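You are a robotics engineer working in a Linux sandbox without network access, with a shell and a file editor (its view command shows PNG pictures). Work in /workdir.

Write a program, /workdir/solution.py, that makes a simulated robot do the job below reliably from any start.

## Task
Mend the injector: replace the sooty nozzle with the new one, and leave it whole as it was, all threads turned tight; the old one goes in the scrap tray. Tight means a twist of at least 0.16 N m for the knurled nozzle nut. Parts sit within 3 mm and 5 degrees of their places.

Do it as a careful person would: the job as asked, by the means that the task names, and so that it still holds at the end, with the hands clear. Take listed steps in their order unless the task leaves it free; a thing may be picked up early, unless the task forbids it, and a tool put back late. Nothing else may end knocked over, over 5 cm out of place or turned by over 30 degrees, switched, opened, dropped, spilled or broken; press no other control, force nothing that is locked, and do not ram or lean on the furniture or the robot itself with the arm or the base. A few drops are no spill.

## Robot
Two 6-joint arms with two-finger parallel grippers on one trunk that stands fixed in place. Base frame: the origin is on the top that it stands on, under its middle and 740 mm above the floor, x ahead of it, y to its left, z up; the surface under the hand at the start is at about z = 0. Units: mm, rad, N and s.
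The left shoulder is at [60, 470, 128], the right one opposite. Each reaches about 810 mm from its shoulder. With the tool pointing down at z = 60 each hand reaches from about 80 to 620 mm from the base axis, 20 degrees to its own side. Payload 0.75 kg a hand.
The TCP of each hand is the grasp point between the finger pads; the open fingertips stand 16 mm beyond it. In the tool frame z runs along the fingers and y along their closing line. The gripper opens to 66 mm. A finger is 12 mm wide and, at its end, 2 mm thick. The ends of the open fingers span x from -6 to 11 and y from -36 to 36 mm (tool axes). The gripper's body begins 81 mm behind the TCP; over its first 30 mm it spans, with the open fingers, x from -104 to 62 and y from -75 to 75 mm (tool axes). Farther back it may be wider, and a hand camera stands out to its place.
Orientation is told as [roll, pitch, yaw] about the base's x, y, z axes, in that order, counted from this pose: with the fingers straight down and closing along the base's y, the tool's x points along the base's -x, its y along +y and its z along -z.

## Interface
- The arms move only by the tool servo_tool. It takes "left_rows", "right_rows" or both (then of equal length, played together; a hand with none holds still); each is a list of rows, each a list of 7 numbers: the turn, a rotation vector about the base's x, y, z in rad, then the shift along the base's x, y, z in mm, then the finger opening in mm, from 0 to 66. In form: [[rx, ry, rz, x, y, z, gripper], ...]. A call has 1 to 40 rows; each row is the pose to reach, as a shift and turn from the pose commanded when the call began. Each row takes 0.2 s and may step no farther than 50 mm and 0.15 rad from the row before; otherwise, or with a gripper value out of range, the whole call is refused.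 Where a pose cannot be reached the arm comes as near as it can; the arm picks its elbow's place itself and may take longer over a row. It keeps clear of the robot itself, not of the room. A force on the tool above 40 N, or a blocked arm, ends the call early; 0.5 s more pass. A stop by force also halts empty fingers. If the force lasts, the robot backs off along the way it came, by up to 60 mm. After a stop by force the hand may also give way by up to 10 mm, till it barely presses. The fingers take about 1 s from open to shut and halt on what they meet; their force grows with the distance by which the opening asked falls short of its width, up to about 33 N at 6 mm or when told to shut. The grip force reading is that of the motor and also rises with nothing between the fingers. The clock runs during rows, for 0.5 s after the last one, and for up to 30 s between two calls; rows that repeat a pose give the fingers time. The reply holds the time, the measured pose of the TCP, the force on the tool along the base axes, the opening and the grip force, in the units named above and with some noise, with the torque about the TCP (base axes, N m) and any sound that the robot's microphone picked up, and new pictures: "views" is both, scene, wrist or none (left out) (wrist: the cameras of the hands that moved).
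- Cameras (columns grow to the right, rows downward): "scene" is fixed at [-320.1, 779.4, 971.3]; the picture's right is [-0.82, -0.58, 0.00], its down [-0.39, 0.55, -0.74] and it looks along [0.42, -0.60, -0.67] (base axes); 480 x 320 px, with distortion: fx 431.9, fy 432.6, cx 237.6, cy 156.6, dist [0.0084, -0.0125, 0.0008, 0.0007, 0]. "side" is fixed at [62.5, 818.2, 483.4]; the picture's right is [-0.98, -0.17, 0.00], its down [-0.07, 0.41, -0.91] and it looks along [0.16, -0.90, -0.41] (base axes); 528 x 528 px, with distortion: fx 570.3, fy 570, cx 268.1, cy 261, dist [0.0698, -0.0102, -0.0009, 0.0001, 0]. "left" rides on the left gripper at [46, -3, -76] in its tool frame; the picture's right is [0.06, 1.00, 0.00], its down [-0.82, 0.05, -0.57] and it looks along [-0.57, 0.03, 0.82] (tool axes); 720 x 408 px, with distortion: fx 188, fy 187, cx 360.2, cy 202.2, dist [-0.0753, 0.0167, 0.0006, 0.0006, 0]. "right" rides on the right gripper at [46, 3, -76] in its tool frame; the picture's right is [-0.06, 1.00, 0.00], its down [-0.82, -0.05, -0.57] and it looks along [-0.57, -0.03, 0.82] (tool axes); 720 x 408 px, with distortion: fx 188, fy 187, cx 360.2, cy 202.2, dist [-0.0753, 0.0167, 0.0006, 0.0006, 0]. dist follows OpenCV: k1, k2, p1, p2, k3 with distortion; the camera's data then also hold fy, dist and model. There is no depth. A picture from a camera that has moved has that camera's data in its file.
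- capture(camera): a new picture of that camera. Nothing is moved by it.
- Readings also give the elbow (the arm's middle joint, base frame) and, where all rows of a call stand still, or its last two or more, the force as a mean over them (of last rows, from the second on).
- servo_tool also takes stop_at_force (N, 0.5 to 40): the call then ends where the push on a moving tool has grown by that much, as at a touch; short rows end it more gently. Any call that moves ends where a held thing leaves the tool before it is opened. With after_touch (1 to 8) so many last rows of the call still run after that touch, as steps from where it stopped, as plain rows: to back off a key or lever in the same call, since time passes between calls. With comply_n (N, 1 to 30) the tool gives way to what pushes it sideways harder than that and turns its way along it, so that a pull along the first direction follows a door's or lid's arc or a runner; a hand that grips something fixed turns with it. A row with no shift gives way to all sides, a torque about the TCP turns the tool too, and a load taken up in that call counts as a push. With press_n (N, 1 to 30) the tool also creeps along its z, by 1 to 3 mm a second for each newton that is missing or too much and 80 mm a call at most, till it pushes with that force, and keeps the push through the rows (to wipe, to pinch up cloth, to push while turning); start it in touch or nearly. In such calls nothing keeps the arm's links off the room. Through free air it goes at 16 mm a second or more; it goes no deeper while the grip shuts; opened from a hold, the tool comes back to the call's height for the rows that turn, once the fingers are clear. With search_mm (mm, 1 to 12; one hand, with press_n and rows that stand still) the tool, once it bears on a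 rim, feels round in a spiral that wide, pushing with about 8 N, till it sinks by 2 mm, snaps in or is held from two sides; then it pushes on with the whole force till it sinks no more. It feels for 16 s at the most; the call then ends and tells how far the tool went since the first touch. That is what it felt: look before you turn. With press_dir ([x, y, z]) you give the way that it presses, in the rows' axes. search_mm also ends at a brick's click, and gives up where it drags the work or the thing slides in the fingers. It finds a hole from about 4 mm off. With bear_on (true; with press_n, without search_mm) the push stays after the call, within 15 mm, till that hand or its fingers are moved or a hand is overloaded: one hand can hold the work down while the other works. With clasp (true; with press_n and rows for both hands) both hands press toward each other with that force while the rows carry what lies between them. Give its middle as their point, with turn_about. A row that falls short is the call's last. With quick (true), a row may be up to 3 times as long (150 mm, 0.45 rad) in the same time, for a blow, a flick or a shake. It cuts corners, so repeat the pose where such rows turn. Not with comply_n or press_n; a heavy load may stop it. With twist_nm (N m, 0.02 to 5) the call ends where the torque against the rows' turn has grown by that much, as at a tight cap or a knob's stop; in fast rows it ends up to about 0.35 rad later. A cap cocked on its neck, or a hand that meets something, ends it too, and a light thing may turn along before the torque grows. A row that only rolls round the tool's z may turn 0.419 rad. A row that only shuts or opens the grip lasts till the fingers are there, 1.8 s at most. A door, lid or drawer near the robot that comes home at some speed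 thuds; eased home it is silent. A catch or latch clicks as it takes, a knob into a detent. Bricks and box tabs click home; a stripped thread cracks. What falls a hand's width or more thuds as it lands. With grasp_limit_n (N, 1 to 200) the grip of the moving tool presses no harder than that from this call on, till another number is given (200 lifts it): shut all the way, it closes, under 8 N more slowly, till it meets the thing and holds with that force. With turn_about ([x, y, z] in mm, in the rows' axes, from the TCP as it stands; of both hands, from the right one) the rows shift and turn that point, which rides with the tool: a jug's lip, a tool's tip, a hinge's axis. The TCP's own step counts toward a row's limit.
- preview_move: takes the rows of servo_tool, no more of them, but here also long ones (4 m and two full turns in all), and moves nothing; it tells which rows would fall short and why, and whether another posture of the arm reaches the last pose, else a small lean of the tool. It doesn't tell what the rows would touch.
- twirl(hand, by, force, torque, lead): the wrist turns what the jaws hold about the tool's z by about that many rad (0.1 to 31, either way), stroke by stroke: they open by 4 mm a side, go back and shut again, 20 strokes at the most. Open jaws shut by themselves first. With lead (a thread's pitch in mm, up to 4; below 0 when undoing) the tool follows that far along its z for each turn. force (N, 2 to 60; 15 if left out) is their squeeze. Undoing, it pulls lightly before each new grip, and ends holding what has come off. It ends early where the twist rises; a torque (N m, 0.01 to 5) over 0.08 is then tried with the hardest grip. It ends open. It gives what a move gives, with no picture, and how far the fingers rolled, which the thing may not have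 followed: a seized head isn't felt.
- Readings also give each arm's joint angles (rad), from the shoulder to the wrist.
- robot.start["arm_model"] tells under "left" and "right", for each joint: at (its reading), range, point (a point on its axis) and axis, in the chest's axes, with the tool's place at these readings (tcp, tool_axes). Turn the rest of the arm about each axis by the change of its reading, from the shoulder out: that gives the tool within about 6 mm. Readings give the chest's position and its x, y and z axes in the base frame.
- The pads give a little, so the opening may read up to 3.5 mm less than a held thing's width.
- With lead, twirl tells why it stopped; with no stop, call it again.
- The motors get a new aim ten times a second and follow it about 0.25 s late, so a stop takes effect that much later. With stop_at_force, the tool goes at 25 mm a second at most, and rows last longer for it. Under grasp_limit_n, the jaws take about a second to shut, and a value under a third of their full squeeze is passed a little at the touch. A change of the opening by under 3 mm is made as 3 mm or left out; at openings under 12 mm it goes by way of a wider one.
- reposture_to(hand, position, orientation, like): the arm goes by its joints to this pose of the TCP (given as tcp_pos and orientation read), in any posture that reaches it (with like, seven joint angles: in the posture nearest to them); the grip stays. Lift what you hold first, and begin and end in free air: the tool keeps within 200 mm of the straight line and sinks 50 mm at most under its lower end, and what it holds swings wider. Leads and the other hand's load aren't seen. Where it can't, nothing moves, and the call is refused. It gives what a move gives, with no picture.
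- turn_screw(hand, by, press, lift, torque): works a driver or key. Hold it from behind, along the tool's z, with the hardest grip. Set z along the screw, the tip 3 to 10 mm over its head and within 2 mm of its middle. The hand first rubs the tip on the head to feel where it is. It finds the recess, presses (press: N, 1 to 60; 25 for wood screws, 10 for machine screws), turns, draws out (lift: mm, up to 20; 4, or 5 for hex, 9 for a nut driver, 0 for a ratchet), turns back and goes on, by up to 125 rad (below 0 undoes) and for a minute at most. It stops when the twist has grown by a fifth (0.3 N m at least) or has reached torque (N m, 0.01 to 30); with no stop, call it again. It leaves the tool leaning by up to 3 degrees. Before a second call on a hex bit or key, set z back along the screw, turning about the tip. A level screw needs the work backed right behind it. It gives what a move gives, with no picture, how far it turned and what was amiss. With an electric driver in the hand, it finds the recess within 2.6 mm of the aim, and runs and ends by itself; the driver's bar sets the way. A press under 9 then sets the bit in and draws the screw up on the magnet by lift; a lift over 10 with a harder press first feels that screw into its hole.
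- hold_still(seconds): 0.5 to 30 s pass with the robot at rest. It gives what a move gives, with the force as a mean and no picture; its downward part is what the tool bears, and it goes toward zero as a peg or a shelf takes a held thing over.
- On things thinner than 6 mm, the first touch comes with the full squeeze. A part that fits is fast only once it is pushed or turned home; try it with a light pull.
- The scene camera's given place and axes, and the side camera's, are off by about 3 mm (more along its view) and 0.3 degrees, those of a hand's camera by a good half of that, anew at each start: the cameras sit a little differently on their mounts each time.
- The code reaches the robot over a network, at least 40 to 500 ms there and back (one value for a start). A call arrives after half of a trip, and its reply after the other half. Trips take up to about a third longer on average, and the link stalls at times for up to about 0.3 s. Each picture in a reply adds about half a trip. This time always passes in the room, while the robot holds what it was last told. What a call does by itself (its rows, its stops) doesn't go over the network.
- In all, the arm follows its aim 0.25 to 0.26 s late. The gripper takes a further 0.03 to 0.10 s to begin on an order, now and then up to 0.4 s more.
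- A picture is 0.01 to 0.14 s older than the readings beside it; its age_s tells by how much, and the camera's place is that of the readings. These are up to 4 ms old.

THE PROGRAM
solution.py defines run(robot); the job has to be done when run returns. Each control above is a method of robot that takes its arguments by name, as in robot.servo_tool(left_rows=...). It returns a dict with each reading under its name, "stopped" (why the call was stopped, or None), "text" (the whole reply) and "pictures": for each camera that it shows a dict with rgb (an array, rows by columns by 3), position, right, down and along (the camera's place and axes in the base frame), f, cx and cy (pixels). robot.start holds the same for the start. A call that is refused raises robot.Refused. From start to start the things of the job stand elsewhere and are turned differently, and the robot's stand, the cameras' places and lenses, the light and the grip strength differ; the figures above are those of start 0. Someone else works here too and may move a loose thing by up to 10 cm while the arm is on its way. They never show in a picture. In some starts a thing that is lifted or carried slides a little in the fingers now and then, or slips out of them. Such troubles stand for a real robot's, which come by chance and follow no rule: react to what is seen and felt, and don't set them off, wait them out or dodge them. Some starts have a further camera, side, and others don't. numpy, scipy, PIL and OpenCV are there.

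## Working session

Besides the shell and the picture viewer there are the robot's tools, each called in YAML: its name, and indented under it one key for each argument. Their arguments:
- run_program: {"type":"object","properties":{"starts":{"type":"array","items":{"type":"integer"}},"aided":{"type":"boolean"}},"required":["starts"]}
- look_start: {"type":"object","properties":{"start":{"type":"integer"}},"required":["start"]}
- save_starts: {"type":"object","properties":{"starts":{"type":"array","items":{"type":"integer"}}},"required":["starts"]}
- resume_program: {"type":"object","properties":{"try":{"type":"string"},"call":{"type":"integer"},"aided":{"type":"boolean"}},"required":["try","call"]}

Start 0 reads:
time_s: 0.0
left_tcp_pos: [316.0, 274.8, 299.7]
left_orientation: [0.005, 0.005, -0.002]
left_force: [0.4, 0.5, 0.1]
left_torque: [0.02, 0.04, 0.01]
left_finger_gap: 66.1
left_gripper_force: 0.1
left_joint angles: [0.653, -0.093, 0.0, 1.438, 0.0, 1.805, 0.649]
left_elbow: [84.7, 451.1, 432.1]
right_tcp_pos: [282.1, -67.9, 297.6]
right_orientation: [-0.012, 0.005, 0.002]
right_force: [0.0, -0.5, 0.7]
right_torque: [0.02, -0.01, -0.01]
right_finger_gap: 66.1
right_gripper_force: 0.0
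right_joint angles: [1.066, 0.483, 0.0, 0.634, 0.0, 2.039, 1.065]
right_elbow: [153.0, -302.2, 366.0]
chest position: [-0.1, 0.0, 128.0]
chest axes: [[1.0, 0.0, 0.0], [0.0, 1.0, 0.0], [0.0, 0.0, 1.0]]
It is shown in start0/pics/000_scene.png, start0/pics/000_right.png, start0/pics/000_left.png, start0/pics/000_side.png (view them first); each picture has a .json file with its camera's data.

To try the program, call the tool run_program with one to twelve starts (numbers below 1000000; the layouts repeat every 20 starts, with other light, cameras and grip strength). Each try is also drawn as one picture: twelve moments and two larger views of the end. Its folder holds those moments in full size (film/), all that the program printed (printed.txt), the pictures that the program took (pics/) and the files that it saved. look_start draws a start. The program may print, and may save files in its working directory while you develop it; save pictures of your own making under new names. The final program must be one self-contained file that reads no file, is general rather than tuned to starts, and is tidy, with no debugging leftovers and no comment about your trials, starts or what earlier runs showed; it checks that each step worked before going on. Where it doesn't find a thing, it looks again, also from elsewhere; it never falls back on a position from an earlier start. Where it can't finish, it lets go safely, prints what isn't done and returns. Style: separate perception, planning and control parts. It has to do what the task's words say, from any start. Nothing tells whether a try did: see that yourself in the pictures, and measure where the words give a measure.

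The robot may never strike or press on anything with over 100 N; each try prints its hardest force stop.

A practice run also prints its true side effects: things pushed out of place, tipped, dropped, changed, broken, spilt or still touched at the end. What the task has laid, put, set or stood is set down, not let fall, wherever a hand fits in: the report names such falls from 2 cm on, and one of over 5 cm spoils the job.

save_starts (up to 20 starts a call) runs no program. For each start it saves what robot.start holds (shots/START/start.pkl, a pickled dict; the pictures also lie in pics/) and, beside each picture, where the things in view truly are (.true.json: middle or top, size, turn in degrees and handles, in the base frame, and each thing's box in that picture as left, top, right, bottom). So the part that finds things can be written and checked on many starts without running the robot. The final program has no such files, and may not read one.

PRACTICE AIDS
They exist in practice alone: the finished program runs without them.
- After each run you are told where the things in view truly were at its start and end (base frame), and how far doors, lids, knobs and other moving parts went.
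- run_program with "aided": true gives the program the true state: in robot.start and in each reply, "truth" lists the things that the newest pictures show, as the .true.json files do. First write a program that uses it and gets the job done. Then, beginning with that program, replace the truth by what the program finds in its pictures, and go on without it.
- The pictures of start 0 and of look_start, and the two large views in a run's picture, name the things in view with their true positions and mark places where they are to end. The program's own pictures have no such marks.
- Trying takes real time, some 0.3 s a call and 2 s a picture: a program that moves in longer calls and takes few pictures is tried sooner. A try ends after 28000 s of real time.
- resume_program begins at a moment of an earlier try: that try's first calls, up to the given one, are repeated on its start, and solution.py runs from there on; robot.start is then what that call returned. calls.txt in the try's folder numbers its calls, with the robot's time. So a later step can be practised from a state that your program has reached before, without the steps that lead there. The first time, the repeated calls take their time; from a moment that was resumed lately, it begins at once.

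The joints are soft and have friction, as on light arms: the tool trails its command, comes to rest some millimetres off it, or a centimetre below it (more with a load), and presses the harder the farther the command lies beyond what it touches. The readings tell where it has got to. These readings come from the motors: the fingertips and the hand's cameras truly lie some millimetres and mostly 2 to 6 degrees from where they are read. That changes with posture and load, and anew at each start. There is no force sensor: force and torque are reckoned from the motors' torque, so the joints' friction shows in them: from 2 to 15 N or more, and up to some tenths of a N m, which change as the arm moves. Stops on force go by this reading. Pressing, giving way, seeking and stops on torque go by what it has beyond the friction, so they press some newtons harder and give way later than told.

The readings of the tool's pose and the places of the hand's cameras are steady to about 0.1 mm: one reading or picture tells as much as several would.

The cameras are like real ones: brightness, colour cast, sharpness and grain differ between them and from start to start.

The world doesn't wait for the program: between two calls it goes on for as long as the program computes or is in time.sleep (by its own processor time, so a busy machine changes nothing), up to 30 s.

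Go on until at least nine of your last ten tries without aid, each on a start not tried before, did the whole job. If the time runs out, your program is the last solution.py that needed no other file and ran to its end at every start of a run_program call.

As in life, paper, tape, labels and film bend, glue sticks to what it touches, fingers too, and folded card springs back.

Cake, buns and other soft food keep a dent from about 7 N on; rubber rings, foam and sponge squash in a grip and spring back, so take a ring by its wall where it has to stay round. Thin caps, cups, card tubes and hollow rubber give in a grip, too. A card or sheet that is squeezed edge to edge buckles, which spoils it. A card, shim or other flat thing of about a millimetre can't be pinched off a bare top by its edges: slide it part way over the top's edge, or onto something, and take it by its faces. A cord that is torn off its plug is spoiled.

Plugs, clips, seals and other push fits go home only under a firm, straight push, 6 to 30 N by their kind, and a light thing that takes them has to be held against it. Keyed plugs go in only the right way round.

```bash
cd /workdir; ls -laR . | head -50; cat start0/pics/*.json; nproc; free -g; python3 -c "import cv2, scipy, numpy; print(cv2.__version__, scipy.__version__, numpy.__version__)"; pip list 2>/dev/null
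```

```text
.:
total 16
drwxr-xr-x  4 agent agent 4096 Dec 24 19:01 .
drwxr-xr-x 22 root  root  4096 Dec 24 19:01 ..
drwxr-xr-x  2 agent agent 4096 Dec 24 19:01 pics
drwxr-xr-x  3 agent agent 4096 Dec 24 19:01 start0

./pics:
total 8
drwxr-xr-x 2 agent agent 4096 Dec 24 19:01 .
drwxr-xr-x 4 agent agent 4096 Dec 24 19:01 ..

./start0:
total 12
drwxr-xr-x 3 agent agent 4096 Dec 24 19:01 .
drwxr-xr-x 4 agent agent 4096 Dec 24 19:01 ..
drwxr-xr-x 2 agent agent 4096 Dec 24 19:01 pics

./start0/pics:
total 1364
drwxr-xr-x 2 agent agent   4096 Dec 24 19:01 .
drwxr-xr-x 3 agent agent   4096 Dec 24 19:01 ..
-rw-r--r-- 1 agent agent    271 Jan  1  1970 000_left.json
-rw-r--r-- 1 agent agent 413801 Jan  1  1970 000_left.png
-rw-r--r-- 1 agent agent    275 Jan  1  1970 000_right.json
-rw-r--r-- 1 agent agent 394281 Jan  1  1970 000_right.png
-rw-r--r-- 1 agent agent    273 Jan  1  1970 000_scene.json
-rw-r--r-- 1 agent agent 229877 Jan  1  1970 000_scene.png
-rw-r--r-- 1 agent agent    272 Jan  1  1970 000_side.json
-rw-r--r-- 1 agent agent 322084 Jan  1  1970 000_side.png
{"position": [269.8, 271.6, 375.4], "right": [-0.0566, 0.9984, 0.0054], "down": [0.8198, 0.0434, 0.571], "along": [0.5698, 0.0367, -0.821], "f": 188.0, "cx": 360.2, "cy": 202.2, "fy": 187.0, "dist": [-0.0753, 0.0167, 0.0006, 0.0006, 0], "model": "radial", "age_s": 0.052}{"position": [235.7, -64.5, 375.0], "right": [0.0595, 0.9981, -0.0129], "down": [0.8199, -0.0416, 0.5709], "along": [0.5693, -0.0446, -0.8209], "f": 188.0, "cx": 360.2, "cy": 202.2, "fy": 187.0, "dist": [-0.0753, 0.0167, 0.0006, 0.0006, 0], "model": "radial", "age_s": 0.049}{"position": [-320.1, 779.4, 971.3], "right": [-0.8181, -0.5751, 0.0], "down": [-0.3876, 0.5513, -0.7388], "along": [0.4249, -0.6043, -0.674], "f": 431.9, "cx": 237.6, "cy": 156.6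, "fy": 432.6, "dist": [0.0084, -0.0125, 0.0008, 0.0007, 0], "model": "radial", "age_s": 0.05}{"position": [62.5, 818.2, 483.4], "right": [-0.9849, -0.1734, 0.0], "down": [-0.0716, 0.4065, -0.9108], "along": [0.1579, -0.897, -0.4128], "f": 570.3, "cx": 268.1, "cy": 261.0, "fy": 570.0, "dist": [0.0698, -0.0102, -0.0009, 0.0001, 0], "model": "radial", "age_s": 0.05}2
               total        used        free      shared  buff/cache   available
Mem:               3           0           3           0           0           3
Swap:              0           0           0
4.12.0 1.16.1 2.3.5
```

View /workdir/start0/pics/000_scene.png

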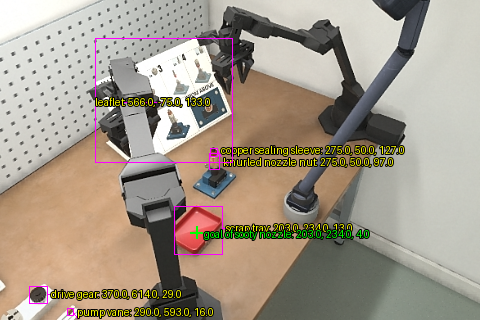

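View /workdir/start0/pics/000_right.png

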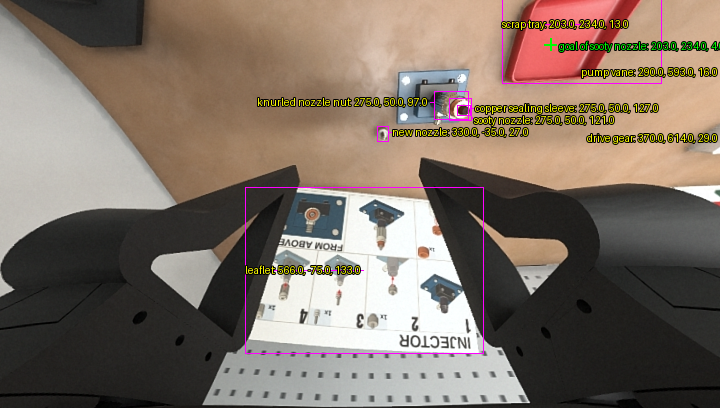

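View /workdir/start0/pics/000_left.png

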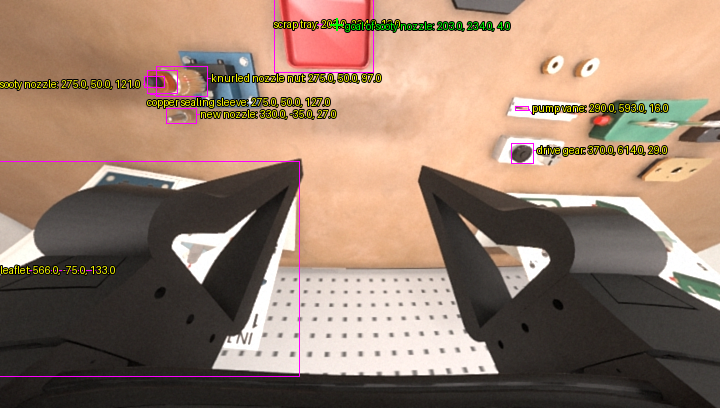

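View /workdir/start0/pics/000_side.png

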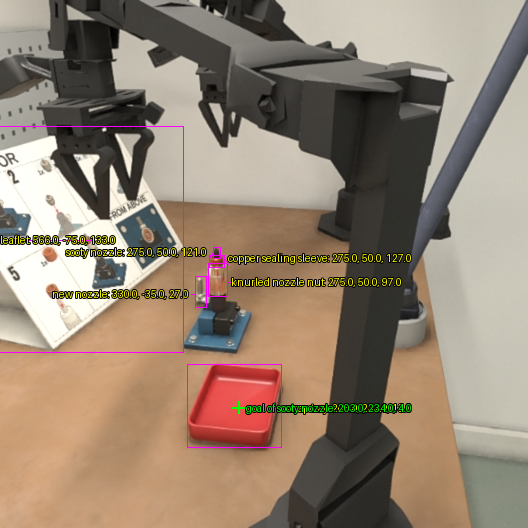

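save_starts:
  starts: [0,1,2,3,4,5,6,7,8,9,10,11,12,13,14,15,16,17,18,19]

```text
shots/0: start.pkl, pics/000_scene.true.json, pics/000_right.true.json, pics/000_left.true.json, pics/000_side.true.json
shots/1: start.pkl, pics/000_scene.true.json, pics/000_right.true.json, pics/000_left.true.json, pics/000_side.true.json
shots/2: start.pkl, pics/000_scene.true.json, pics/000_right.true.json, pics/000_left.true.json, pics/000_side.true.json
shots/3: start.pkl, pics/000_scene.true.json, pics/000_right.true.json, pics/000_left.true.json, pics/000_side.true.json
shots/4: start.pkl, pics/000_scene.true.json, pics/000_right.true.json, pics/000_left.true.json, pics/000_side.true.json
shots/5: start.pkl, pics/000_scene.true.json, pics/000_right.true.json, pics/000_left.true.json, pics/000_side.true.json
shots/6: start.pkl, pics/000_scene.true.json, pics/000_right.true.json, pics/000_left.true.json, pics/000_side.true.json
shots/7: start.pkl, pics/000_scene.true.json, pics/000_right.true.json, pics/000_left.true.json, pics/000_side.true.json
shots/8: start.pkl, pics/000_scene.true.json, pics/000_right.true.json, pics/000_left.true.json, pics/000_side.true.json
shots/9: start.pkl, pics/000_scene.true.json, pics/000_right.true.json, pics/000_left.true.json, pics/000_side.true.json
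shots/10: start.pkl, pics/000_scene.true.json, pics/000_right.true.json, pics/000_left.true.json, pics/000_side.true.json
shots/11: start.pkl, pics/000_scene.true.json, pics/000_right.true.json, pics/000_left.true.json, pics/000_side.true.json
shots/12: start.pkl, pics/000_scene.true.json, pics/000_right.true.json, pics/000_left.true.json, pics/000_side.true.json
shots/13: start.pkl, pics/000_scene.true.json, pics/000_right.true.json, pics/000_left.true.json, pics/000_side.true.json
shots/14: start.pkl, pics/000_scene.true.json, pics/000_right.true.json, pics/000_left.true.json, pics/000_side.true.json
shots/15: start.pkl, pics/000_scene.true.json, pics/000_right.true.json, pics/000_left.true.json, pics/000_side.true.json
shots/16: start.pkl, pics/000_scene.true.json, pics/000_right.true.json, pics/000_left.true.json, pics/000_side.true.json
shots/17: start.pkl, pics/000_scene.true.json, pics/000_right.true.json, pics/000_left.true.json, pics/000_side.true.json
shots/18: start.pkl, pics/000_scene.true.json, pics/000_right.true.json, pics/000_left.true.json, pics/000_side.true.json
shots/19: start.pkl, pics/000_scene.true.json, pics/000_right.true.json, pics/000_left.true.json, pics/000_side.true.json
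```

```bash
cd /workdir; ls -R shots/0 shots/1; cat shots/0/pics/000_right.true.json; echo; python3 -c "
import pickle
s=pickle.load(open('shots/0/start.pkl','rb'))
for k,v in s.items():
    if k=='pictures':
        for c,p in v.items():
            print(c,{kk:(vv.shape if kk=='rgb' else vv) for kk,vv in p.items()})
    else: print(k,':',v)
"
```

```text
shots/0:
pics
start.pkl

shots/0/pics:
000_left.json
000_left.png
000_left.true.json
000_right.json
000_right.png
000_right.true.json
000_scene.json
000_scene.png
000_scene.true.json
000_side.json
000_side.png
000_side.true.json

shots/1:
pics
start.pkl

shots/1/pics:
000_left.json
000_left.png
000_left.true.json
000_right.json
000_right.png
000_right.true.json
000_scene.json
000_scene.png
000_scene.true.json
000_side.json
000_side.png
000_side.true.json
{"time_s": 0.0, "things": [{"name": "new nozzle", "centre": [330.0, -35.0, 27.0], "size": [19.0, 19.0, 54.0], "yaw": -24.0, "tilt": 0, "foot_top_z": [0.0, 54.0], "box": [377, 126, 388, 141]}, {"name": "copper sealing sleeve", "centre": [275.0, 50.0, 127.0], "size": [21.0, 21.0, 12.0], "yaw": -90.0, "tilt": 0, "foot_top_z": [121.0, 133.0], "box": [449, 98, 471, 120]}, {"name": "knurled nozzle nut", "centre": [275.0, 50.0, 97.0], "size": [29.0, 29.0, 48.0], "yaw": -90.0, "tilt": 0, "foot_top_z": [73.0, 121.0], "box": [434, 91, 468, 119]}, {"name": "sooty nozzle", "centre": [275.0, 50.0, 121.0], "size": [19.0, 19.0, 54.0], "yaw": -90.0, "tilt": 0, "foot_top_z": [94.0, 148.0], "box": [457, 105, 470, 115]}, {"name": "scrap", "top": [203.0, 234.0, 4.0], "size": [124.0, 94.0], "yaw": -89.0}, {"name": "scrap tray", "centre": [203.0, 234.0, 13.0], "size": [130.0, 100.0, 25.0], "yaw": -89.0, "tilt": 0, "foot_top_z": [0.0, 25.0], "box": [502, -33, 661, 83]}, {"name": "leaflet",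 "centre": [566.0, -75.0, 133.0], "size": [420.0, 193.0, 265.0], "yaw": -100.0, "tilt": 0, "foot_top_z": [0.0, 265.0], "box": [245, 187, 483, 353]}, {"name": "pump vane", "centre": [290.0, 593.0, 16.0], "size": [12.0, 5.0, 19.0], "yaw": -90.0, "tilt": 0, "foot_top_z": [6.0, 25.0], "box": [804, 66, 851, 78]}, {"name": "drive gear", "centre": [370.0, 614.0, 29.0], "size": [35.0, 35.0, 42.0], "yaw": -90.0, "tilt": 0, "foot_top_z": [8.0, 50.0], "box": [752, 120, 838, 152]}]}
stopped : None
text : time_s: 0.0
left_tcp_pos: [316.0, 274.8, 299.7]
left_orientation: [0.005, 0.005, -0.002]
left_force: [0.4, 0.5, 0.1]
left_torque: [0.02, 0.04, 0.01]
left_finger_gap: 66.1
left_gripper_force: 0.1
left_joint angles: [0.653, -0.093, 0.0, 1.438, 0.0, 1.805, 0.649]
left_elbow: [84.7, 451.1, 432.1]
right_tcp_pos: [282.1, -67.9, 297.6]
right_orientation: [-0.012, 0.005, 0.002]
right_force: [0.0, -0.5, 0.7]
right_torque: [0.02, -0.01, -0.01]
right_finger_gap: 66.1
right_gripper_force: 0.0
right_joint angles: [1.066, 0.483, 0.0, 0.634, 0.0, 2.039, 1.065]
right_elbow: [153.0, -302.2, 366.0]
chest position: [-0.1, 0.0, 128.0]
chest axes: [[1.0, 0.0, 0.0], [0.0, 1.0, 0.0], [0.0, 0.0, 1.0]]
time_s : 0.0
left_tcp_pos : [316.0, 274.8, 299.7]
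left_orientation : [0.005, 0.005, -0.002]
left_force : [0.4, 0.5, 0.1]
left_torque : [0.02, 0.04, 0.01]
left_finger_gap : 66.1
left_gripper_force : 0.1
left_joint angles : [0.653, -0.093, 0.0, 1.438, 0.0, 1.805, 0.649]
left_elbow : [84.7, 451.1, 432.1]
right_tcp_pos : [282.1, -67.9, 297.6]
right_orientation : [-0.012, 0.005, 0.002]
right_force : [0.0, -0.5, 0.7]
right_torque : [0.02, -0.01, -0.01]
right_finger_gap : 66.1
right_gripper_force : 0.0
right_joint angles : [1.066, 0.483, 0.0, 0.634, 0.0, 2.039, 1.065]
right_elbow : [153.0, -302.2, 366.0]
chest position : [-0.1, 0.0, 128.0]
chest axes : [[1.0, 0.0, 0.0], [0.0, 1.0, 0.0], [0.0, 0.0, 1.0]]
scene {'position': array([-320.1,  779.4,  971.3]), 'right': array([-0.8181, -0.5751,  0.    ]), 'down': array([-0.3876,  0.5513, -0.7388]), 'along': array([ 0.4249, -0.6043, -0.674 ]), 'f': 431.9, 'cx': 237.6, 'cy': 156.6, 'fy': 432.6, 'dist': array([ 0.0084, -0.0125,  0.0008,  0.0007,  0.    ]), 'model': 'radial', 'age_s': 0.05, 'rgb': (320, 480, 3)}
right {'position': array([235.7, -64.5, 375. ]), 'right': array([ 0.0595,  0.9981, -0.0129]), 'down': array([ 0.8199, -0.0416,  0.5709]), 'along': array([ 0.5693, -0.0446, -0.8209]), 'f': 188.0, 'cx': 360.2, 'cy': 202.2, 'fy': 187.0, 'dist': array([-0.0753,  0.0167,  0.0006,  0.0006,  0.    ]), 'model': 'radial', 'age_s': 0.049, 'rgb': (408, 720, 3)}
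left {'position': array([269.8, 271.6, 375.4]), 'right': array([-0.0566,  0.9984,  0.0054]), 'down': array([0.8198, 0.0434, 0.571 ]), 'along': array([ 0.5698,  0.0367, -0.821 ]), 'f': 188.0, 'cx': 360.2, 'cy': 202.2, 'fy': 187.0, 'dist': array([-0.0753,  0.0167,  0.0006,  0.0006,  0.    ]), 'model': 'radial', 'age_s': 0.052, 'rgb': (408, 720, 3)}
side {'position': array([ 62.5, 818.2, 483.4]), 'right': array([-0.9849, -0.1734,  0.    ]), 'down': array([-0.0716,  0.4065, -0.9108]), 'along': array([ 0.1579, -0.897 , -0.4128]), 'f': 570.3, 'cx': 268.1, 'cy': 261.0, 'fy': 570.0, 'dist': array([ 0.0698, -0.0102, -0.0009,  0.0001,  0.    ]), 'model': 'radial', 'age_s': 0.05, 'rgb': (528, 528, 3)}
arm_model : {'left': {'at': [0.65206, -0.09303, 0.0, 1.43763, -0.0007, 1.80537, 0.64944], 'range': [[-3.05433, 3.05433], [-1.81514, 1.22173], [0.0, 0.0], [0.03491, 3.10669], [-3.05433, 3.05433], [-1.8326, 2.19911], [-3.05433, 3.05433]], 'point': [[60.0, 470.0, -48.0], [60.0, 470.0, 0.0], [60.0, 470.0, 0.0], [85.0, 450.9, 304.3], [239.9, 332.7, 349.1], [317.3, 273.5, 371.6], [316.7, 274.1, 266.8]], 'axis': [[0.0, 0.0, -1.0], [0.6068, 0.7948, 0.0], [0.0, 0.0, 0.0], [0.6068, 0.7948, 0.0], [-0.7746, 0.5914, -0.2243], [0.6067, 0.7949, 0.0007], [0.0062, -0.0057, 1.0]], 'slides': [False, False, False, False, False, False, False], 'tcp': [316.2, 274.7, 171.8], 'tool_axes': [[-1.0, 0.0016, 0.0054], [0.0017, 1.0, 0.0056], [-0.0054, 0.0057, -1.0]]}, 'right': {'at': [1.06605, 0.48415, 0.0, 0.63286, 0.00035, 2.0382, 1.06378], 'range': [[-3.05433, 3.05433], [-1.81514, 1.22173], [0.0, 0.0], [0.03491, 3.10669], [-3.05433, 3.05433], [-1.8326, 2.19911], [-3.05433, 3.05433]], 'point': [[60.0, -470.0, -48.0], [60.0, -470.0, 0.0], [60.0, -470.0, 0.0], [153.0, -301.7, 237.8], [239.9, -144.3, 325.5], [283.4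, -65.6, 369.4], [282.7, -66.9, 264.6]], 'axis': [[0.0, 0.0, 1.0], [-0.8753, 0.4836, 0.0], [0.0, 0.0, 0.0], [-0.8753, 0.4836, 0.0], [0.4346, 0.7867, 0.4384], [-0.8754, 0.4835, 0.0003], [-0.0068, -0.0118, -0.9999]], 'slides': [False, False, False, False, False, False, False], 'tcp': [282.1, -68.0, 169.6], 'tool_axes': [[-1.0, -0.0015, 0.006], [-0.0016, 0.9999, -0.0118], [-0.006, -0.0118, -0.9999]]}}
```

```bash
cd /workdir; cat > show.py <<'E'
import json,glob,pickle
for s in range(20):
    th={}
    for f in glob.glob(f'shots/{s}/pics/*.true.json'):
        for t in json.load(open(f))['things']:
            th[t['name']]=t
    st=pickle.load(open(f'shots/{s}/start.pkl','rb'))
    print('==',s, st['left_tcp_pos'], st['right_tcp_pos'], st['chest position'], st['pictures']['scene']['position'], st['pictures']['side']['position'], st['arm_model']['left']['point'][1])
    for n,t in sorted(th.items()):
        print('    ',n,t.get('centre',t.get('top')),t['size'],t['yaw'],t.get('foot_top_z'))
E
python3 show.py
```

```text
== 0 [316.0, 274.8, 299.7] [282.1, -67.9, 297.6] [-0.1, 0.0, 128.0] [-320.1  779.4  971.3] [ 62.5 818.2 483.4] [60.0, 470.0, 0.0]
     copper sealing sleeve [275.0, 50.0, 127.0] [21.0, 21.0, 12.0] -90.0 [121.0, 133.0]
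     drive gear [370.0, 614.0, 29.0] [35.0, 35.0, 42.0] -90.0 [8.0, 50.0]
     knurled nozzle nut [275.0, 50.0, 97.0] [29.0, 29.0, 48.0] -90.0 [73.0, 121.0]
     leaflet [566.0, -75.0, 133.0] [420.0, 193.0, 265.0] -100.0 [0.0, 265.0]
     new nozzle [330.0, -35.0, 27.0] [19.0, 19.0, 54.0] -24.0 [0.0, 54.0]
     pump vane [290.0, 593.0, 16.0] [12.0, 5.0, 19.0] -90.0 [6.0, 25.0]
     scrap [203.0, 234.0, 4.0] [124.0, 94.0] -89.0 None
     scrap tray [203.0, 234.0, 13.0] [130.0, 100.0, 25.0] -89.0 [0.0, 25.0]
     sooty nozzle [275.0, 50.0, 121.0] [19.0, 19.0, 54.0] -90.0 [94.0, 148.0]
== 1 [352.9, 328.6, 299.2] [284.6, -57.9, 297.7] [-0.1, 0.0, 128.0] [-220.6  509.1  828. ] [648.3 752.  508.6] [60.0, 470.0, 0.0]
     brass thumb nut [220.0, 620.0, 8.0] [26.0, 26.0, 15.0] -90.0 [0.0, 15.0]
     copper sealing sleeve [275.0, 50.0, 127.0] [21.0, 21.0, 12.0] -90.0 [121.0, 133.0]
     drive gear [370.0, 614.0, 29.0] [35.0, 35.0, 42.0] -90.0 [8.0, 50.0]
     knurled nozzle nut [275.0, 50.0, 97.0] [29.0, 29.0, 48.0] -90.0 [73.0, 121.0]
     leaflet [552.0, -55.0, 133.0] [420.0, 193.0, 265.0] -81.0 [0.0, 265.0]
     new nozzle [194.0, 6.0, 27.0] [19.0, 19.0, 54.0] -108.0 [0.0, 54.0]
     pump rotor [370.0, 686.0, 26.0] [42.0, 42.0, 39.0] -90.0 [6.0, 45.0]
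     pump vane [290.0, 631.0, 16.0] [12.0, 5.0, 19.0] -90.0 [6.0, 25.0]
     scrap [250.0, 230.0, 4.0] [124.0, 94.0] -76.0 None
     scrap tray [250.0, 230.0, 13.0] [130.0, 100.0, 25.0] -76.0 [0.0, 25.0]
     shaft rack [370.0, 650.0, 13.0] [132.0, 52.0, 26.0] -90.0 [0.0, 26.0]
     sooty nozzle [275.0, 50.0, 121.0] [19.0, 19.0, 54.0] -90.0 [94.0, 148.0]
     vane rack [290.0, 650.0, 6.0] [144.0, 32.0, 12.0] -90.0 [0.0, 12.0]
== 2 [280.7, 72.7, 298.0] [284.1, -212.2, 299.7] [0.2, 0.2, 128.1] [-262.3  633.7 1063. ] [-229.   669.5  335.4] [60.0, 470.0, 0.0]
     copper sealing sleeve [175.0, -50.0, 127.0] [21.0, 21.0, 12.0] -90.0 [121.0, 133.0]
     knurled nozzle nut [175.0, -50.0, 97.0] [29.0, 29.0, 48.0] -90.0 [73.0, 121.0]
     leaflet [484.0, -45.0, 133.0] [420.0, 193.0, 265.0] -94.0 [0.0, 265.0]
     new nozzle [318.0, -87.0, 27.0] [19.0, 19.0, 54.0] 16.0 [0.0, 54.0]
     scrap [202.0, 125.0, 4.0] [124.0, 94.0] -51.0 None
     scrap tray [202.0, 125.0, 13.0] [130.0, 100.0, 25.0] -51.0 [0.0, 25.0]
     sooty nozzle [175.0, -50.0, 121.0] [19.0, 19.0, 54.0] -90.0 [94.0, 148.0]
== 3 [283.8, 62.3, 297.8] [310.9, -169.8, 298.6] [0.1, 0.0, 128.0] [-300.8  211.8  877.8] [-675.5  698.1  646.7] [60.0, 470.0, 0.0]
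     copper sealing sleeve [225.0, -50.0, 127.0] [21.0, 21.0, 12.0] -90.0 [121.0, 133.0]
     knurled nozzle nut [225.0, -50.0, 97.0] [29.0, 29.0, 48.0] -90.0 [73.0, 121.0]
     leaflet [467.0, -71.0, 133.0] [420.0, 193.0, 265.0] -70.0 [0.0, 265.0]
     new nozzle [132.0, -80.0, 27.0] [19.0, 19.0, 54.0] 127.0 [0.0, 54.0]
     scrap [164.0, 110.0, 4.0] [124.0, 94.0] -110.0 None
     scrap tray [164.0, 110.0, 13.0] [130.0, 100.0, 25.0] -110.0 [0.0, 25.0]
     sooty nozzle [225.0, -50.0, 121.0] [19.0, 19.0, 54.0] -90.0 [94.0, 148.0]
== 4 [282.0, 71.0, 298.5] [301.3, -186.5, 299.2] [0.1, 0.2, 127.8] [-254.3  426.5  806.5] [-463.6  938.5  566.2] [60.0, 470.0, 0.0]
     copper sealing sleeve [225.0, -50.0, 127.0] [21.0, 21.0, 12.0] -90.0 [121.0, 133.0]
     knurled nozzle nut [225.0, -50.0, 97.0] [29.0, 29.0, 48.0] -90.0 [73.0, 121.0]
     leaflet [433.0, -92.0, 133.0] [420.0, 193.0, 265.0] -80.0 [0.0, 265.0]
     new nozzle [138.0, -193.0, 27.0] [19.0, 19.0, 54.0] -163.0 [0.0, 54.0]
     scrap [137.0, 132.0, 4.0] [124.0, 94.0] -125.0 None
     scrap tray [137.0, 132.0, 13.0] [130.0, 100.0, 25.0] -125.0 [0.0, 25.0]
     sooty nozzle [225.0, -50.0, 121.0] [19.0, 19.0, 54.0] -90.0 [94.0, 148.0]
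== 5 [300.4, 470.6, 326.4] [310.7, -281.0, 327.8] [-0.0, 0.0, 128.0] [-304.   508.3  914.1] [-483.1  744.4  387.7] [60.0, 470.0, 0.0]
     brass thumb nut [170.0, 470.0, 8.0] [26.0, 26.0, 15.0] -90.0 [0.0, 15.0]
     copper sealing sleeve [225.0, -100.0, 127.0] [21.0, 21.0, 12.0] -90.0 [121.0, 133.0]
     drive gear [320.0, 464.0, 29.0] [35.0, 35.0, 42.0] -90.0 [8.0, 50.0]
     feed pump block [250.0, 700.0, 41.0] [164.0, 72.0, 82.0] -90.0 [0.0, 82.0]
     knurled nozzle nut [225.0, -100.0, 97.0] [29.0, 29.0, 48.0] -90.0 [73.0, 121.0]
     leaflet [529.0, 700.0, 133.0] [420.0, 193.0, 265.0] -90.0 [0.0, 265.0]
     new nozzle [127.0, -104.0, 27.0] [19.0, 19.0, 54.0] 177.0 [0.0, 54.0]
     pump rotor [320.0, 536.0, 26.0] [42.0, 42.0, 39.0] -90.0 [6.0, 45.0]
     pump vane [240.0, 443.0, 16.0] [12.0, 5.0, 19.0] -90.0 [6.0, 25.0]
     scrap [157.0, 115.0, 4.0] [124.0, 94.0] -74.0 None
     shaft rack [320.0, 500.0, 13.0] [132.0, 52.0, 26.0] -90.0 [0.0, 26.0]
     sooty nozzle [225.0, -100.0, 121.0] [19.0, 19.0, 54.0] -90.0 [94.0, 148.0]
     vane rack [240.0, 500.0, 6.0] [144.0, 32.0, 12.0] -90.0 [0.0, 12.0]
== 6 [304.3, 181.9, 299.2] [276.7, -87.7, 297.7] [0.1, 0.1, 127.9] [-335.7  475.8  793.5] [-531.4 1015.3  433.4] [60.0, 470.0, 0.0]
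     copper sealing sleeve [225.0, 0.0, 127.0] [21.0, 21.0, 12.0] -90.0 [121.0, 133.0]
     knurled nozzle nut [225.0, 0.0, 97.0] [29.0, 29.0, 48.0] -90.0 [73.0, 121.0]
     leaflet [552.0, -85.0, 133.0] [420.0, 193.0, 265.0] -75.0 [0.0, 265.0]
     new nozzle [342.0, -105.0, 27.0] [19.0, 19.0, 54.0] -79.0 [0.0, 54.0]
     scrap [111.0, 202.0, 4.0] [124.0, 94.0] -110.0 None
     scrap tray [111.0, 202.0, 13.0] [130.0, 100.0, 25.0] -110.0 [0.0, 25.0]
     sooty nozzle [225.0, 0.0, 121.0] [19.0, 19.0, 54.0] -90.0 [94.0, 148.0]
== 7 [300.6, 469.7, 325.6] [297.0, -193.6, 299.4] [-0.1, -0.2, 128.1] [-147.2 -563.9  726.9] [-383.4 1653.8  574.6] [60.0, 470.0, 0.0]
     brass thumb nut [220.0, 470.0, 8.0] [26.0, 26.0, 15.0] -90.0 [0.0, 15.0]
     copper sealing sleeve [275.0, -100.0, 127.0] [21.0, 21.0, 12.0] -90.0 [121.0, 133.0]
     drive gear [370.0, 464.0, 29.0] [35.0, 35.0, 42.0] -90.0 [8.0, 50.0]
     feed pump block [300.0, 700.0, 41.0] [164.0, 72.0, 82.0] -90.0 [0.0, 82.0]
     knurled nozzle nut [275.0, -100.0, 97.0] [29.0, 29.0, 48.0] -90.0 [73.0, 121.0]
     leaflet [579.0, 700.0, 133.0] [420.0, 193.0, 265.0] -90.0 [0.0, 265.0]
     new nozzle [171.0, -62.0, 27.0] [19.0, 19.0, 54.0] 21.0 [0.0, 54.0]
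     pump rotor [370.0, 536.0, 26.0] [42.0, 42.0, 39.0] -90.0 [6.0, 45.0]
     pump vane [290.0, 443.0, 16.0] [12.0, 5.0, 19.0] -90.0 [6.0, 25.0]
     scrap [276.0, 109.0, 4.0] [124.0, 94.0] -103.0 None
     scrap tray [276.0, 109.0, 13.0] [130.0, 100.0, 25.0] -103.0 [0.0, 25.0]
     shaft rack [370.0, 500.0, 13.0] [132.0, 52.0, 26.0] -90.0 [0.0, 26.0]
     sooty nozzle [275.0, -100.0, 121.0] [19.0, 19.0, 54.0] -90.0 [94.0, 148.0]
     vane rack [290.0, 500.0, 6.0] [144.0, 32.0, 12.0] -90.0 [0.0, 12.0]
== 8 [305.8, 285.9, 299.8] [300.5, -469.9, 326.0] [0.0, 0.0, 128.1] [-259.4  594.   689.6] [-465.4 1310.6  891.2] [60.0, 470.0, 0.0]
     copper sealing sleeve [175.0, 50.0, 127.0] [21.0, 21.0, 12.0] -90.0 [121.0, 133.0]
     drive gear [270.0, 614.0, 29.0] [35.0, 35.0, 42.0] -90.0 [8.0, 50.0]
     knurled nozzle nut [175.0, 50.0, 97.0] [29.0, 29.0, 48.0] -90.0 [73.0, 121.0]
     leaflet [434.0, 13.0, 133.0] [420.0, 193.0, 265.0] -103.0 [0.0, 265.0]
     new nozzle [105.0, -75.0, 27.0] [19.0, 19.0, 54.0] -167.0 [0.0, 54.0]
     pump vane [190.0, 593.0, 16.0] [12.0, 5.0, 19.0] -90.0 [6.0, 25.0]
     scrap [41.0, 152.0, 4.0] [124.0, 94.0] -104.0 None
     scrap tray [41.0, 152.0, 13.0] [130.0, 100.0, 25.0] -104.0 [0.0, 25.0]
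     sooty nozzle [175.0, 50.0, 121.0] [19.0, 19.0, 54.0] -90.0 [94.0, 148.0]
== 9 [261.0, 127.1, 298.4] [280.4, -75.4, 297.6] [0.0, -0.0, 128.0] [470.3 525.5 827.3] [-381.1  994.8  534.3] [60.0, 470.0, 0.0]
     copper sealing sleeve [275.0, 0.0, 127.0] [21.0, 21.0, 12.0] -90.0 [121.0, 133.0]
     knurled nozzle nut [275.0, 0.0, 97.0] [29.0, 29.0, 48.0] -90.0 [73.0, 121.0]
     leaflet [506.0, -38.0, 133.0] [420.0, 193.0, 265.0] -91.0 [0.0, 265.0]
     new nozzle [366.0, 3.0, 27.0] [19.0, 19.0, 54.0] 44.0 [0.0, 54.0]
     scrap [298.0, 221.0, 4.0] [124.0, 94.0] -62.0 None
     scrap tray [298.0, 221.0, 13.0] [130.0, 100.0, 25.0] -62.0 [0.0, 25.0]
     sooty nozzle [275.0, 0.0, 121.0] [19.0, 19.0, 54.0] -90.0 [94.0, 148.0]
== 10 [396.8, 469.8, 294.2] [307.7, -176.4, 298.5] [0.1, -0.0, 128.1] [-202.6  488.   995.9] [-757.5  956.8  462.5] [60.0, 470.0, 0.0]
     brass thumb nut [220.0, 520.0, 8.0] [26.0, 26.0, 15.0] -90.0 [0.0, 15.0]
     copper sealing sleeve [275.0, -50.0, 127.0] [21.0, 21.0, 12.0] -90.0 [121.0, 133.0]
     drive gear [370.0, 514.0, 29.0] [35.0, 35.0, 42.0] -90.0 [8.0, 50.0]
     feed pump block [300.0, 750.0, 41.0] [164.0, 72.0, 82.0] -90.0 [0.0, 82.0]
     knurled nozzle nut [275.0, -50.0, 97.0] [29.0, 29.0, 48.0] -90.0 [73.0, 121.0]
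     leaflet [578.0, 750.0, 133.0] [420.0, 193.0, 265.0] -90.0 [0.0, 265.0]
     new nozzle [214.0, -132.0, 27.0] [19.0, 19.0, 54.0] 156.0 [0.0, 54.0]
     pump rotor [370.0, 586.0, 26.0] [42.0, 42.0, 39.0] -90.0 [6.0, 45.0]
     pump vane [290.0, 531.0, 16.0] [12.0, 5.0, 19.0] -90.0 [6.0, 25.0]
     scrap [145.0, 88.0, 4.0] [124.0, 94.0] -123.0 None
     scrap tray [145.0, 88.0, 13.0] [130.0, 100.0, 25.0] -123.0 [0.0, 25.0]
     shaft rack [370.0, 550.0, 13.0] [132.0, 52.0, 26.0] -90.0 [0.0, 26.0]
     sooty nozzle [275.0, -50.0, 121.0] [19.0, 19.0, 54.0] -90.0 [94.0, 148.0]
     vane rack [290.0, 550.0, 6.0] [144.0, 32.0, 12.0] -90.0 [0.0, 12.0]
== 11 [282.2, 70.2, 297.4] [305.7, -178.3, 325.5] [0.1, -0.1, 128.0] [-197.2  534.9  694.6] [-579.3 1257.2  709.3] [60.0, 470.0, 0.0]
     copper sealing sleeve [225.0, -50.0, 127.0] [21.0, 21.0, 12.0] -90.0 [121.0, 133.0]
     knurled nozzle nut [225.0, -50.0, 97.0] [29.0, 29.0, 48.0] -90.0 [73.0, 121.0]
     leaflet [524.0, -161.0, 133.0] [420.0, 193.0, 265.0] -81.0 [0.0, 265.0]
     new nozzle [176.0, -174.0, 27.0] [19.0, 19.0, 54.0] 115.0 [0.0, 54.0]
     scrap [253.0, 110.0, 4.0] [124.0, 94.0] -115.0 None
     scrap tray [253.0, 110.0, 13.0] [130.0, 100.0, 25.0] -115.0 [0.0, 25.0]
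     sooty nozzle [225.0, -50.0, 121.0] [19.0, 19.0, 54.0] -90.0 [94.0, 148.0]
== 12 [300.2, 470.5, 326.0] [285.5, -210.6, 299.7] [0.1, -0.0, 128.0] [-355.8 -405.9  769.5] [ 628.8 1154.1  629.1] [60.0, 470.0, 0.0]
     brass thumb nut [170.0, 520.0, 8.0] [26.0, 26.0, 15.0] -90.0 [0.0, 15.0]
     copper sealing sleeve [225.0, -50.0, 127.0] [21.0, 21.0, 12.0] -90.0 [121.0, 133.0]
     drive gear [320.0, 514.0, 29.0] [35.0, 35.0, 42.0] -90.0 [8.0, 50.0]
     feed pump block [250.0, 750.0, 41.0] [164.0, 72.0, 82.0] -90.0 [0.0, 82.0]
     knurled nozzle nut [225.0, -50.0, 97.0] [29.0, 29.0, 48.0] -90.0 [73.0, 121.0]
     leaflet [528.0, 750.0, 133.0] [420.0, 193.0, 265.0] -90.0 [0.0, 265.0]
     new nozzle [275.0, -280.0, 27.0] [19.0, 19.0, 54.0] -144.0 [0.0, 54.0]
     pump rotor [320.0, 586.0, 26.0] [42.0, 42.0, 39.0] -90.0 [6.0, 45.0]
     pump vane [240.0, 531.0, 16.0] [12.0, 5.0, 19.0] -90.0 [6.0, 25.0]
     scrap [155.0, 80.0, 4.0] [124.0, 94.0] -66.0 None
     scrap tray [155.0, 80.0, 13.0] [130.0, 100.0, 25.0] -66.0 [0.0, 25.0]
     shaft rack [320.0, 550.0, 13.0] [132.0, 52.0, 26.0] -90.0 [0.0, 26.0]
     sooty nozzle [225.0, -50.0, 121.0] [19.0, 19.0, 54.0] -90.0 [94.0, 148.0]
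     vane rack [240.0, 550.0, 6.0] [144.0, 32.0, 12.0] -90.0 [0.0, 12.0]
== 13 [257.6, 133.4, 298.5] [274.8, -94.1, 298.3] [0.1, 0.1, 128.1] [ 54.6 550.  858.5] [-394.  -517.5  471.6] [60.0, 470.0, 0.0]
     copper sealing sleeve [225.0, 0.0, 127.0] [21.0, 21.0, 12.0] -90.0 [121.0, 133.0]
     knurled nozzle nut [225.0, 0.0, 97.0] [29.0, 29.0, 48.0] -90.0 [73.0, 121.0]
     leaflet [544.0, 17.0, 133.0] [420.0, 193.0, 265.0] -98.0 [0.0, 265.0]
     new nozzle [122.0, -178.0, 27.0] [19.0, 19.0, 54.0] 74.0 [0.0, 54.0]
     scrap [152.0, 194.0, 4.0] [124.0, 94.0] -89.0 None
     scrap tray [152.0, 194.0, 13.0] [130.0, 100.0, 25.0] -89.0 [0.0, 25.0]
     sooty nozzle [225.0, 0.0, 121.0] [19.0, 19.0, 54.0] -90.0 [94.0, 148.0]
== 14 [293.4, 199.2, 299.1] [300.6, -469.8, 326.4] [0.1, 0.0, 127.9] [-234.3  737.8 1092.5] [-149.9  742.   442.5] [60.0, 470.0, 0.0]
     copper sealing sleeve [175.0, 50.0, 127.0] [21.0, 21.0, 12.0] -90.0 [121.0, 133.0]
     knurled nozzle nut [175.0, 50.0, 97.0] [29.0, 29.0, 48.0] -90.0 [73.0, 121.0]
     leaflet [465.0, 37.0, 133.0] [420.0, 193.0, 265.0] -107.0 [0.0, 265.0]
     new nozzle [171.0, -118.0, 27.0] [19.0, 19.0, 54.0] -123.0 [0.0, 54.0]
     scrap [147.0, 225.0, 4.0] [124.0, 94.0] -66.0 None
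     scrap tray [147.0, 225.0, 13.0] [130.0, 100.0, 25.0] -66.0 [0.0, 25.0]
     sooty nozzle [175.0, 50.0, 121.0] [19.0, 19.0, 54.0] -90.0 [94.0, 148.0]
== 15 [303.0, 183.7, 299.1] [283.3, -63.7, 297.8] [-0.0, 0.1, 128.0] [-284.2  348.4  775.9] [-557.2  822.2  526.8] [60.0, 470.0, 0.0]
     copper sealing sleeve [275.0, 0.0, 127.0] [21.0, 21.0, 12.0] -90.0 [121.0, 133.0]
     knurled nozzle nut [275.0, 0.0, 97.0] [29.0, 29.0, 48.0] -90.0 [73.0, 121.0]
     leaflet [540.0, -92.0, 133.0] [420.0, 193.0, 265.0] -74.0 [0.0, 265.0]
     new nozzle [353.0, 42.0, 27.0] [19.0, 19.0, 54.0] 177.0 [0.0, 54.0]
     scrap [244.0, 166.0, 4.0] [124.0, 94.0] -121.0 None
     scrap tray [244.0, 166.0, 13.0] [130.0, 100.0, 25.0] -121.0 [0.0, 25.0]
     sooty nozzle [275.0, 0.0, 121.0] [19.0, 19.0, 54.0] -90.0 [94.0, 148.0]
== 16 [280.5, 75.4, 298.3] [309.4, -172.3, 298.7] [-0.0, 0.1, 128.0] [-355.1 -579.4 1073.5] [-379.7 1024.9  424.5] [60.0, 470.0, 0.0]
     copper sealing sleeve [275.0, -50.0, 127.0] [21.0, 21.0, 12.0] -90.0 [121.0, 133.0]
     knurled nozzle nut [275.0, -50.0, 97.0] [29.0, 29.0, 48.0] -90.0 [73.0, 121.0]
     leaflet [530.0, 52.0, 133.0] [420.0, 193.0, 265.0] -95.0 [0.0, 265.0]
     new nozzle [359.0, -47.0, 27.0] [19.0, 19.0, 54.0] -107.0 [0.0, 54.0]
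     scrap [172.0, 56.0, 4.0] [124.0, 94.0] -59.0 None
     scrap tray [172.0, 56.0, 13.0] [130.0, 100.0, 25.0] -59.0 [0.0, 25.0]
     sooty nozzle [275.0, -50.0, 121.0] [19.0, 19.0, 54.0] -90.0 [94.0, 148.0]
== 17 [295.6, 296.9, 350.3] [300.5, -470.2, 325.8] [0.0, 0.0, 128.1] [-390.  -472.5  738.8] [255.4 811.9 541.7] [60.0, 470.0, 0.0]
     copper sealing sleeve [275.0, 50.0, 127.0] [21.0, 21.0, 12.0] -90.0 [121.0, 133.0]
     knurled nozzle nut [275.0, 50.0, 97.0] [29.0, 29.0, 48.0] -90.0 [73.0, 121.0]
     new nozzle [218.0, 105.0, 27.0] [19.0, 19.0, 54.0] 82.0 [0.0, 54.0]
     pump vane [290.0, 593.0, 16.0] [12.0, 5.0, 19.0] -90.0 [6.0, 25.0]
     scrap [268.0, 283.0, 4.0] [124.0, 94.0] -60.0 None
     scrap tray [268.0, 283.0, 13.0] [130.0, 100.0, 25.0] -60.0 [0.0, 25.0]
     sooty nozzle [275.0, 50.0, 121.0] [19.0, 19.0, 54.0] -90.0 [94.0, 148.0]
== 18 [287.3, 207.9, 299.5] [300.5, -470.1, 326.2] [0.0, 0.1, 128.0] [-309.3 -459.2  984.6] [-105.6 1148.5  487.8] [60.0, 470.0, 0.0]
     copper sealing sleeve [225.0, 50.0, 127.0] [21.0, 21.0, 12.0] -90.0 [121.0, 133.0]
     knurled nozzle nut [225.0, 50.0, 97.0] [29.0, 29.0, 48.0] -90.0 [73.0, 121.0]
     leaflet [472.0, 98.0, 133.0] [420.0, 193.0, 265.0] -106.0 [0.0, 265.0]
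     new nozzle [118.0, -174.0, 27.0] [19.0, 19.0, 54.0] 63.0 [0.0, 54.0]
     scrap [90.0, 183.0, 4.0] [124.0, 94.0] -60.0 None
     scrap tray [90.0, 183.0, 13.0] [130.0, 100.0, 25.0] -60.0 [0.0, 25.0]
     sooty nozzle [225.0, 50.0, 121.0] [19.0, 19.0, 54.0] -90.0 [94.0, 148.0]
== 19 [289.9, 204.2, 299.6] [300.7, -470.3, 325.8] [-0.1, 0.0, 127.9] [-333.7  305.8  831. ] [-731.   676.2  560.3] [60.0, 470.0, 0.0]
     copper sealing sleeve [275.0, 50.0, 127.0] [21.0, 21.0, 12.0] -90.0 [121.0, 133.0]
     knurled nozzle nut [275.0, 50.0, 97.0] [29.0, 29.0, 48.0] -90.0 [73.0, 121.0]
     leaflet [487.0, 156.0, 133.0] [420.0, 193.0, 265.0] -81.0 [0.0, 265.0]
     new nozzle [235.0, -151.0, 27.0] [19.0, 19.0, 54.0] -88.0 [0.0, 54.0]
     scrap [275.0, 238.0, 4.0] [124.0, 94.0] -79.0 None
     scrap tray [275.0, 238.0, 13.0] [130.0, 100.0, 25.0] -79.0 [0.0, 25.0]
     sooty nozzle [275.0, 50.0, 121.0] [19.0, 19.0, 54.0] -90.0 [94.0, 148.0]
```

```bash
cd /workdir; mkdir -p v; python3 -c "
import cv2,numpy as np
for cam,n,cols in (('scene',20,4),('side',20,5)):
    ims=[cv2.imread(f'shots/{s}/pics/000_{cam}.png') for s in range(n)]
    print([i.shape for i in ims])
    h,w=ims[0].shape[:2]
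    if cam=='side': h=w=380
    ims=[cv2.resize(i,(w,h)) for i in ims]
    for k,i in enumerate(ims): cv2.putText(i,str(k),(5,20),0,0.7,(0,0,255),2)
    cv2.imwrite(f'v/all_{cam}.png',np.vstack([np.hstack(ims[i:i+cols]) for i in range(0,n,cols)]))
"
```

```text
[(320, 480, 3), (320, 480, 3), (320, 480, 3), (320, 480, 3), (320, 480, 3), (320, 480, 3), (320, 480, 3), (320, 480, 3), (320, 480, 3), (320, 480, 3), (320, 480, 3), (320, 480, 3), (320, 480, 3), (320, 480, 3), (320, 480, 3), (320, 480, 3), (320, 480, 3), (320, 480, 3), (320, 480, 3), (320, 480, 3)]
[(528, 528, 3), (528, 528, 3), (528, 528, 3), (528, 528, 3), (528, 528, 3), (528, 528, 3), (528, 528, 3), (528, 528, 3), (528, 528, 3), (528, 528, 3), (528, 528, 3), (528, 528, 3), (528, 528, 3), (528, 528, 3), (528, 528, 3), (528, 528, 3), (528, 528, 3), (528, 528, 3), (528, 528, 3), (528, 528, 3)]
```

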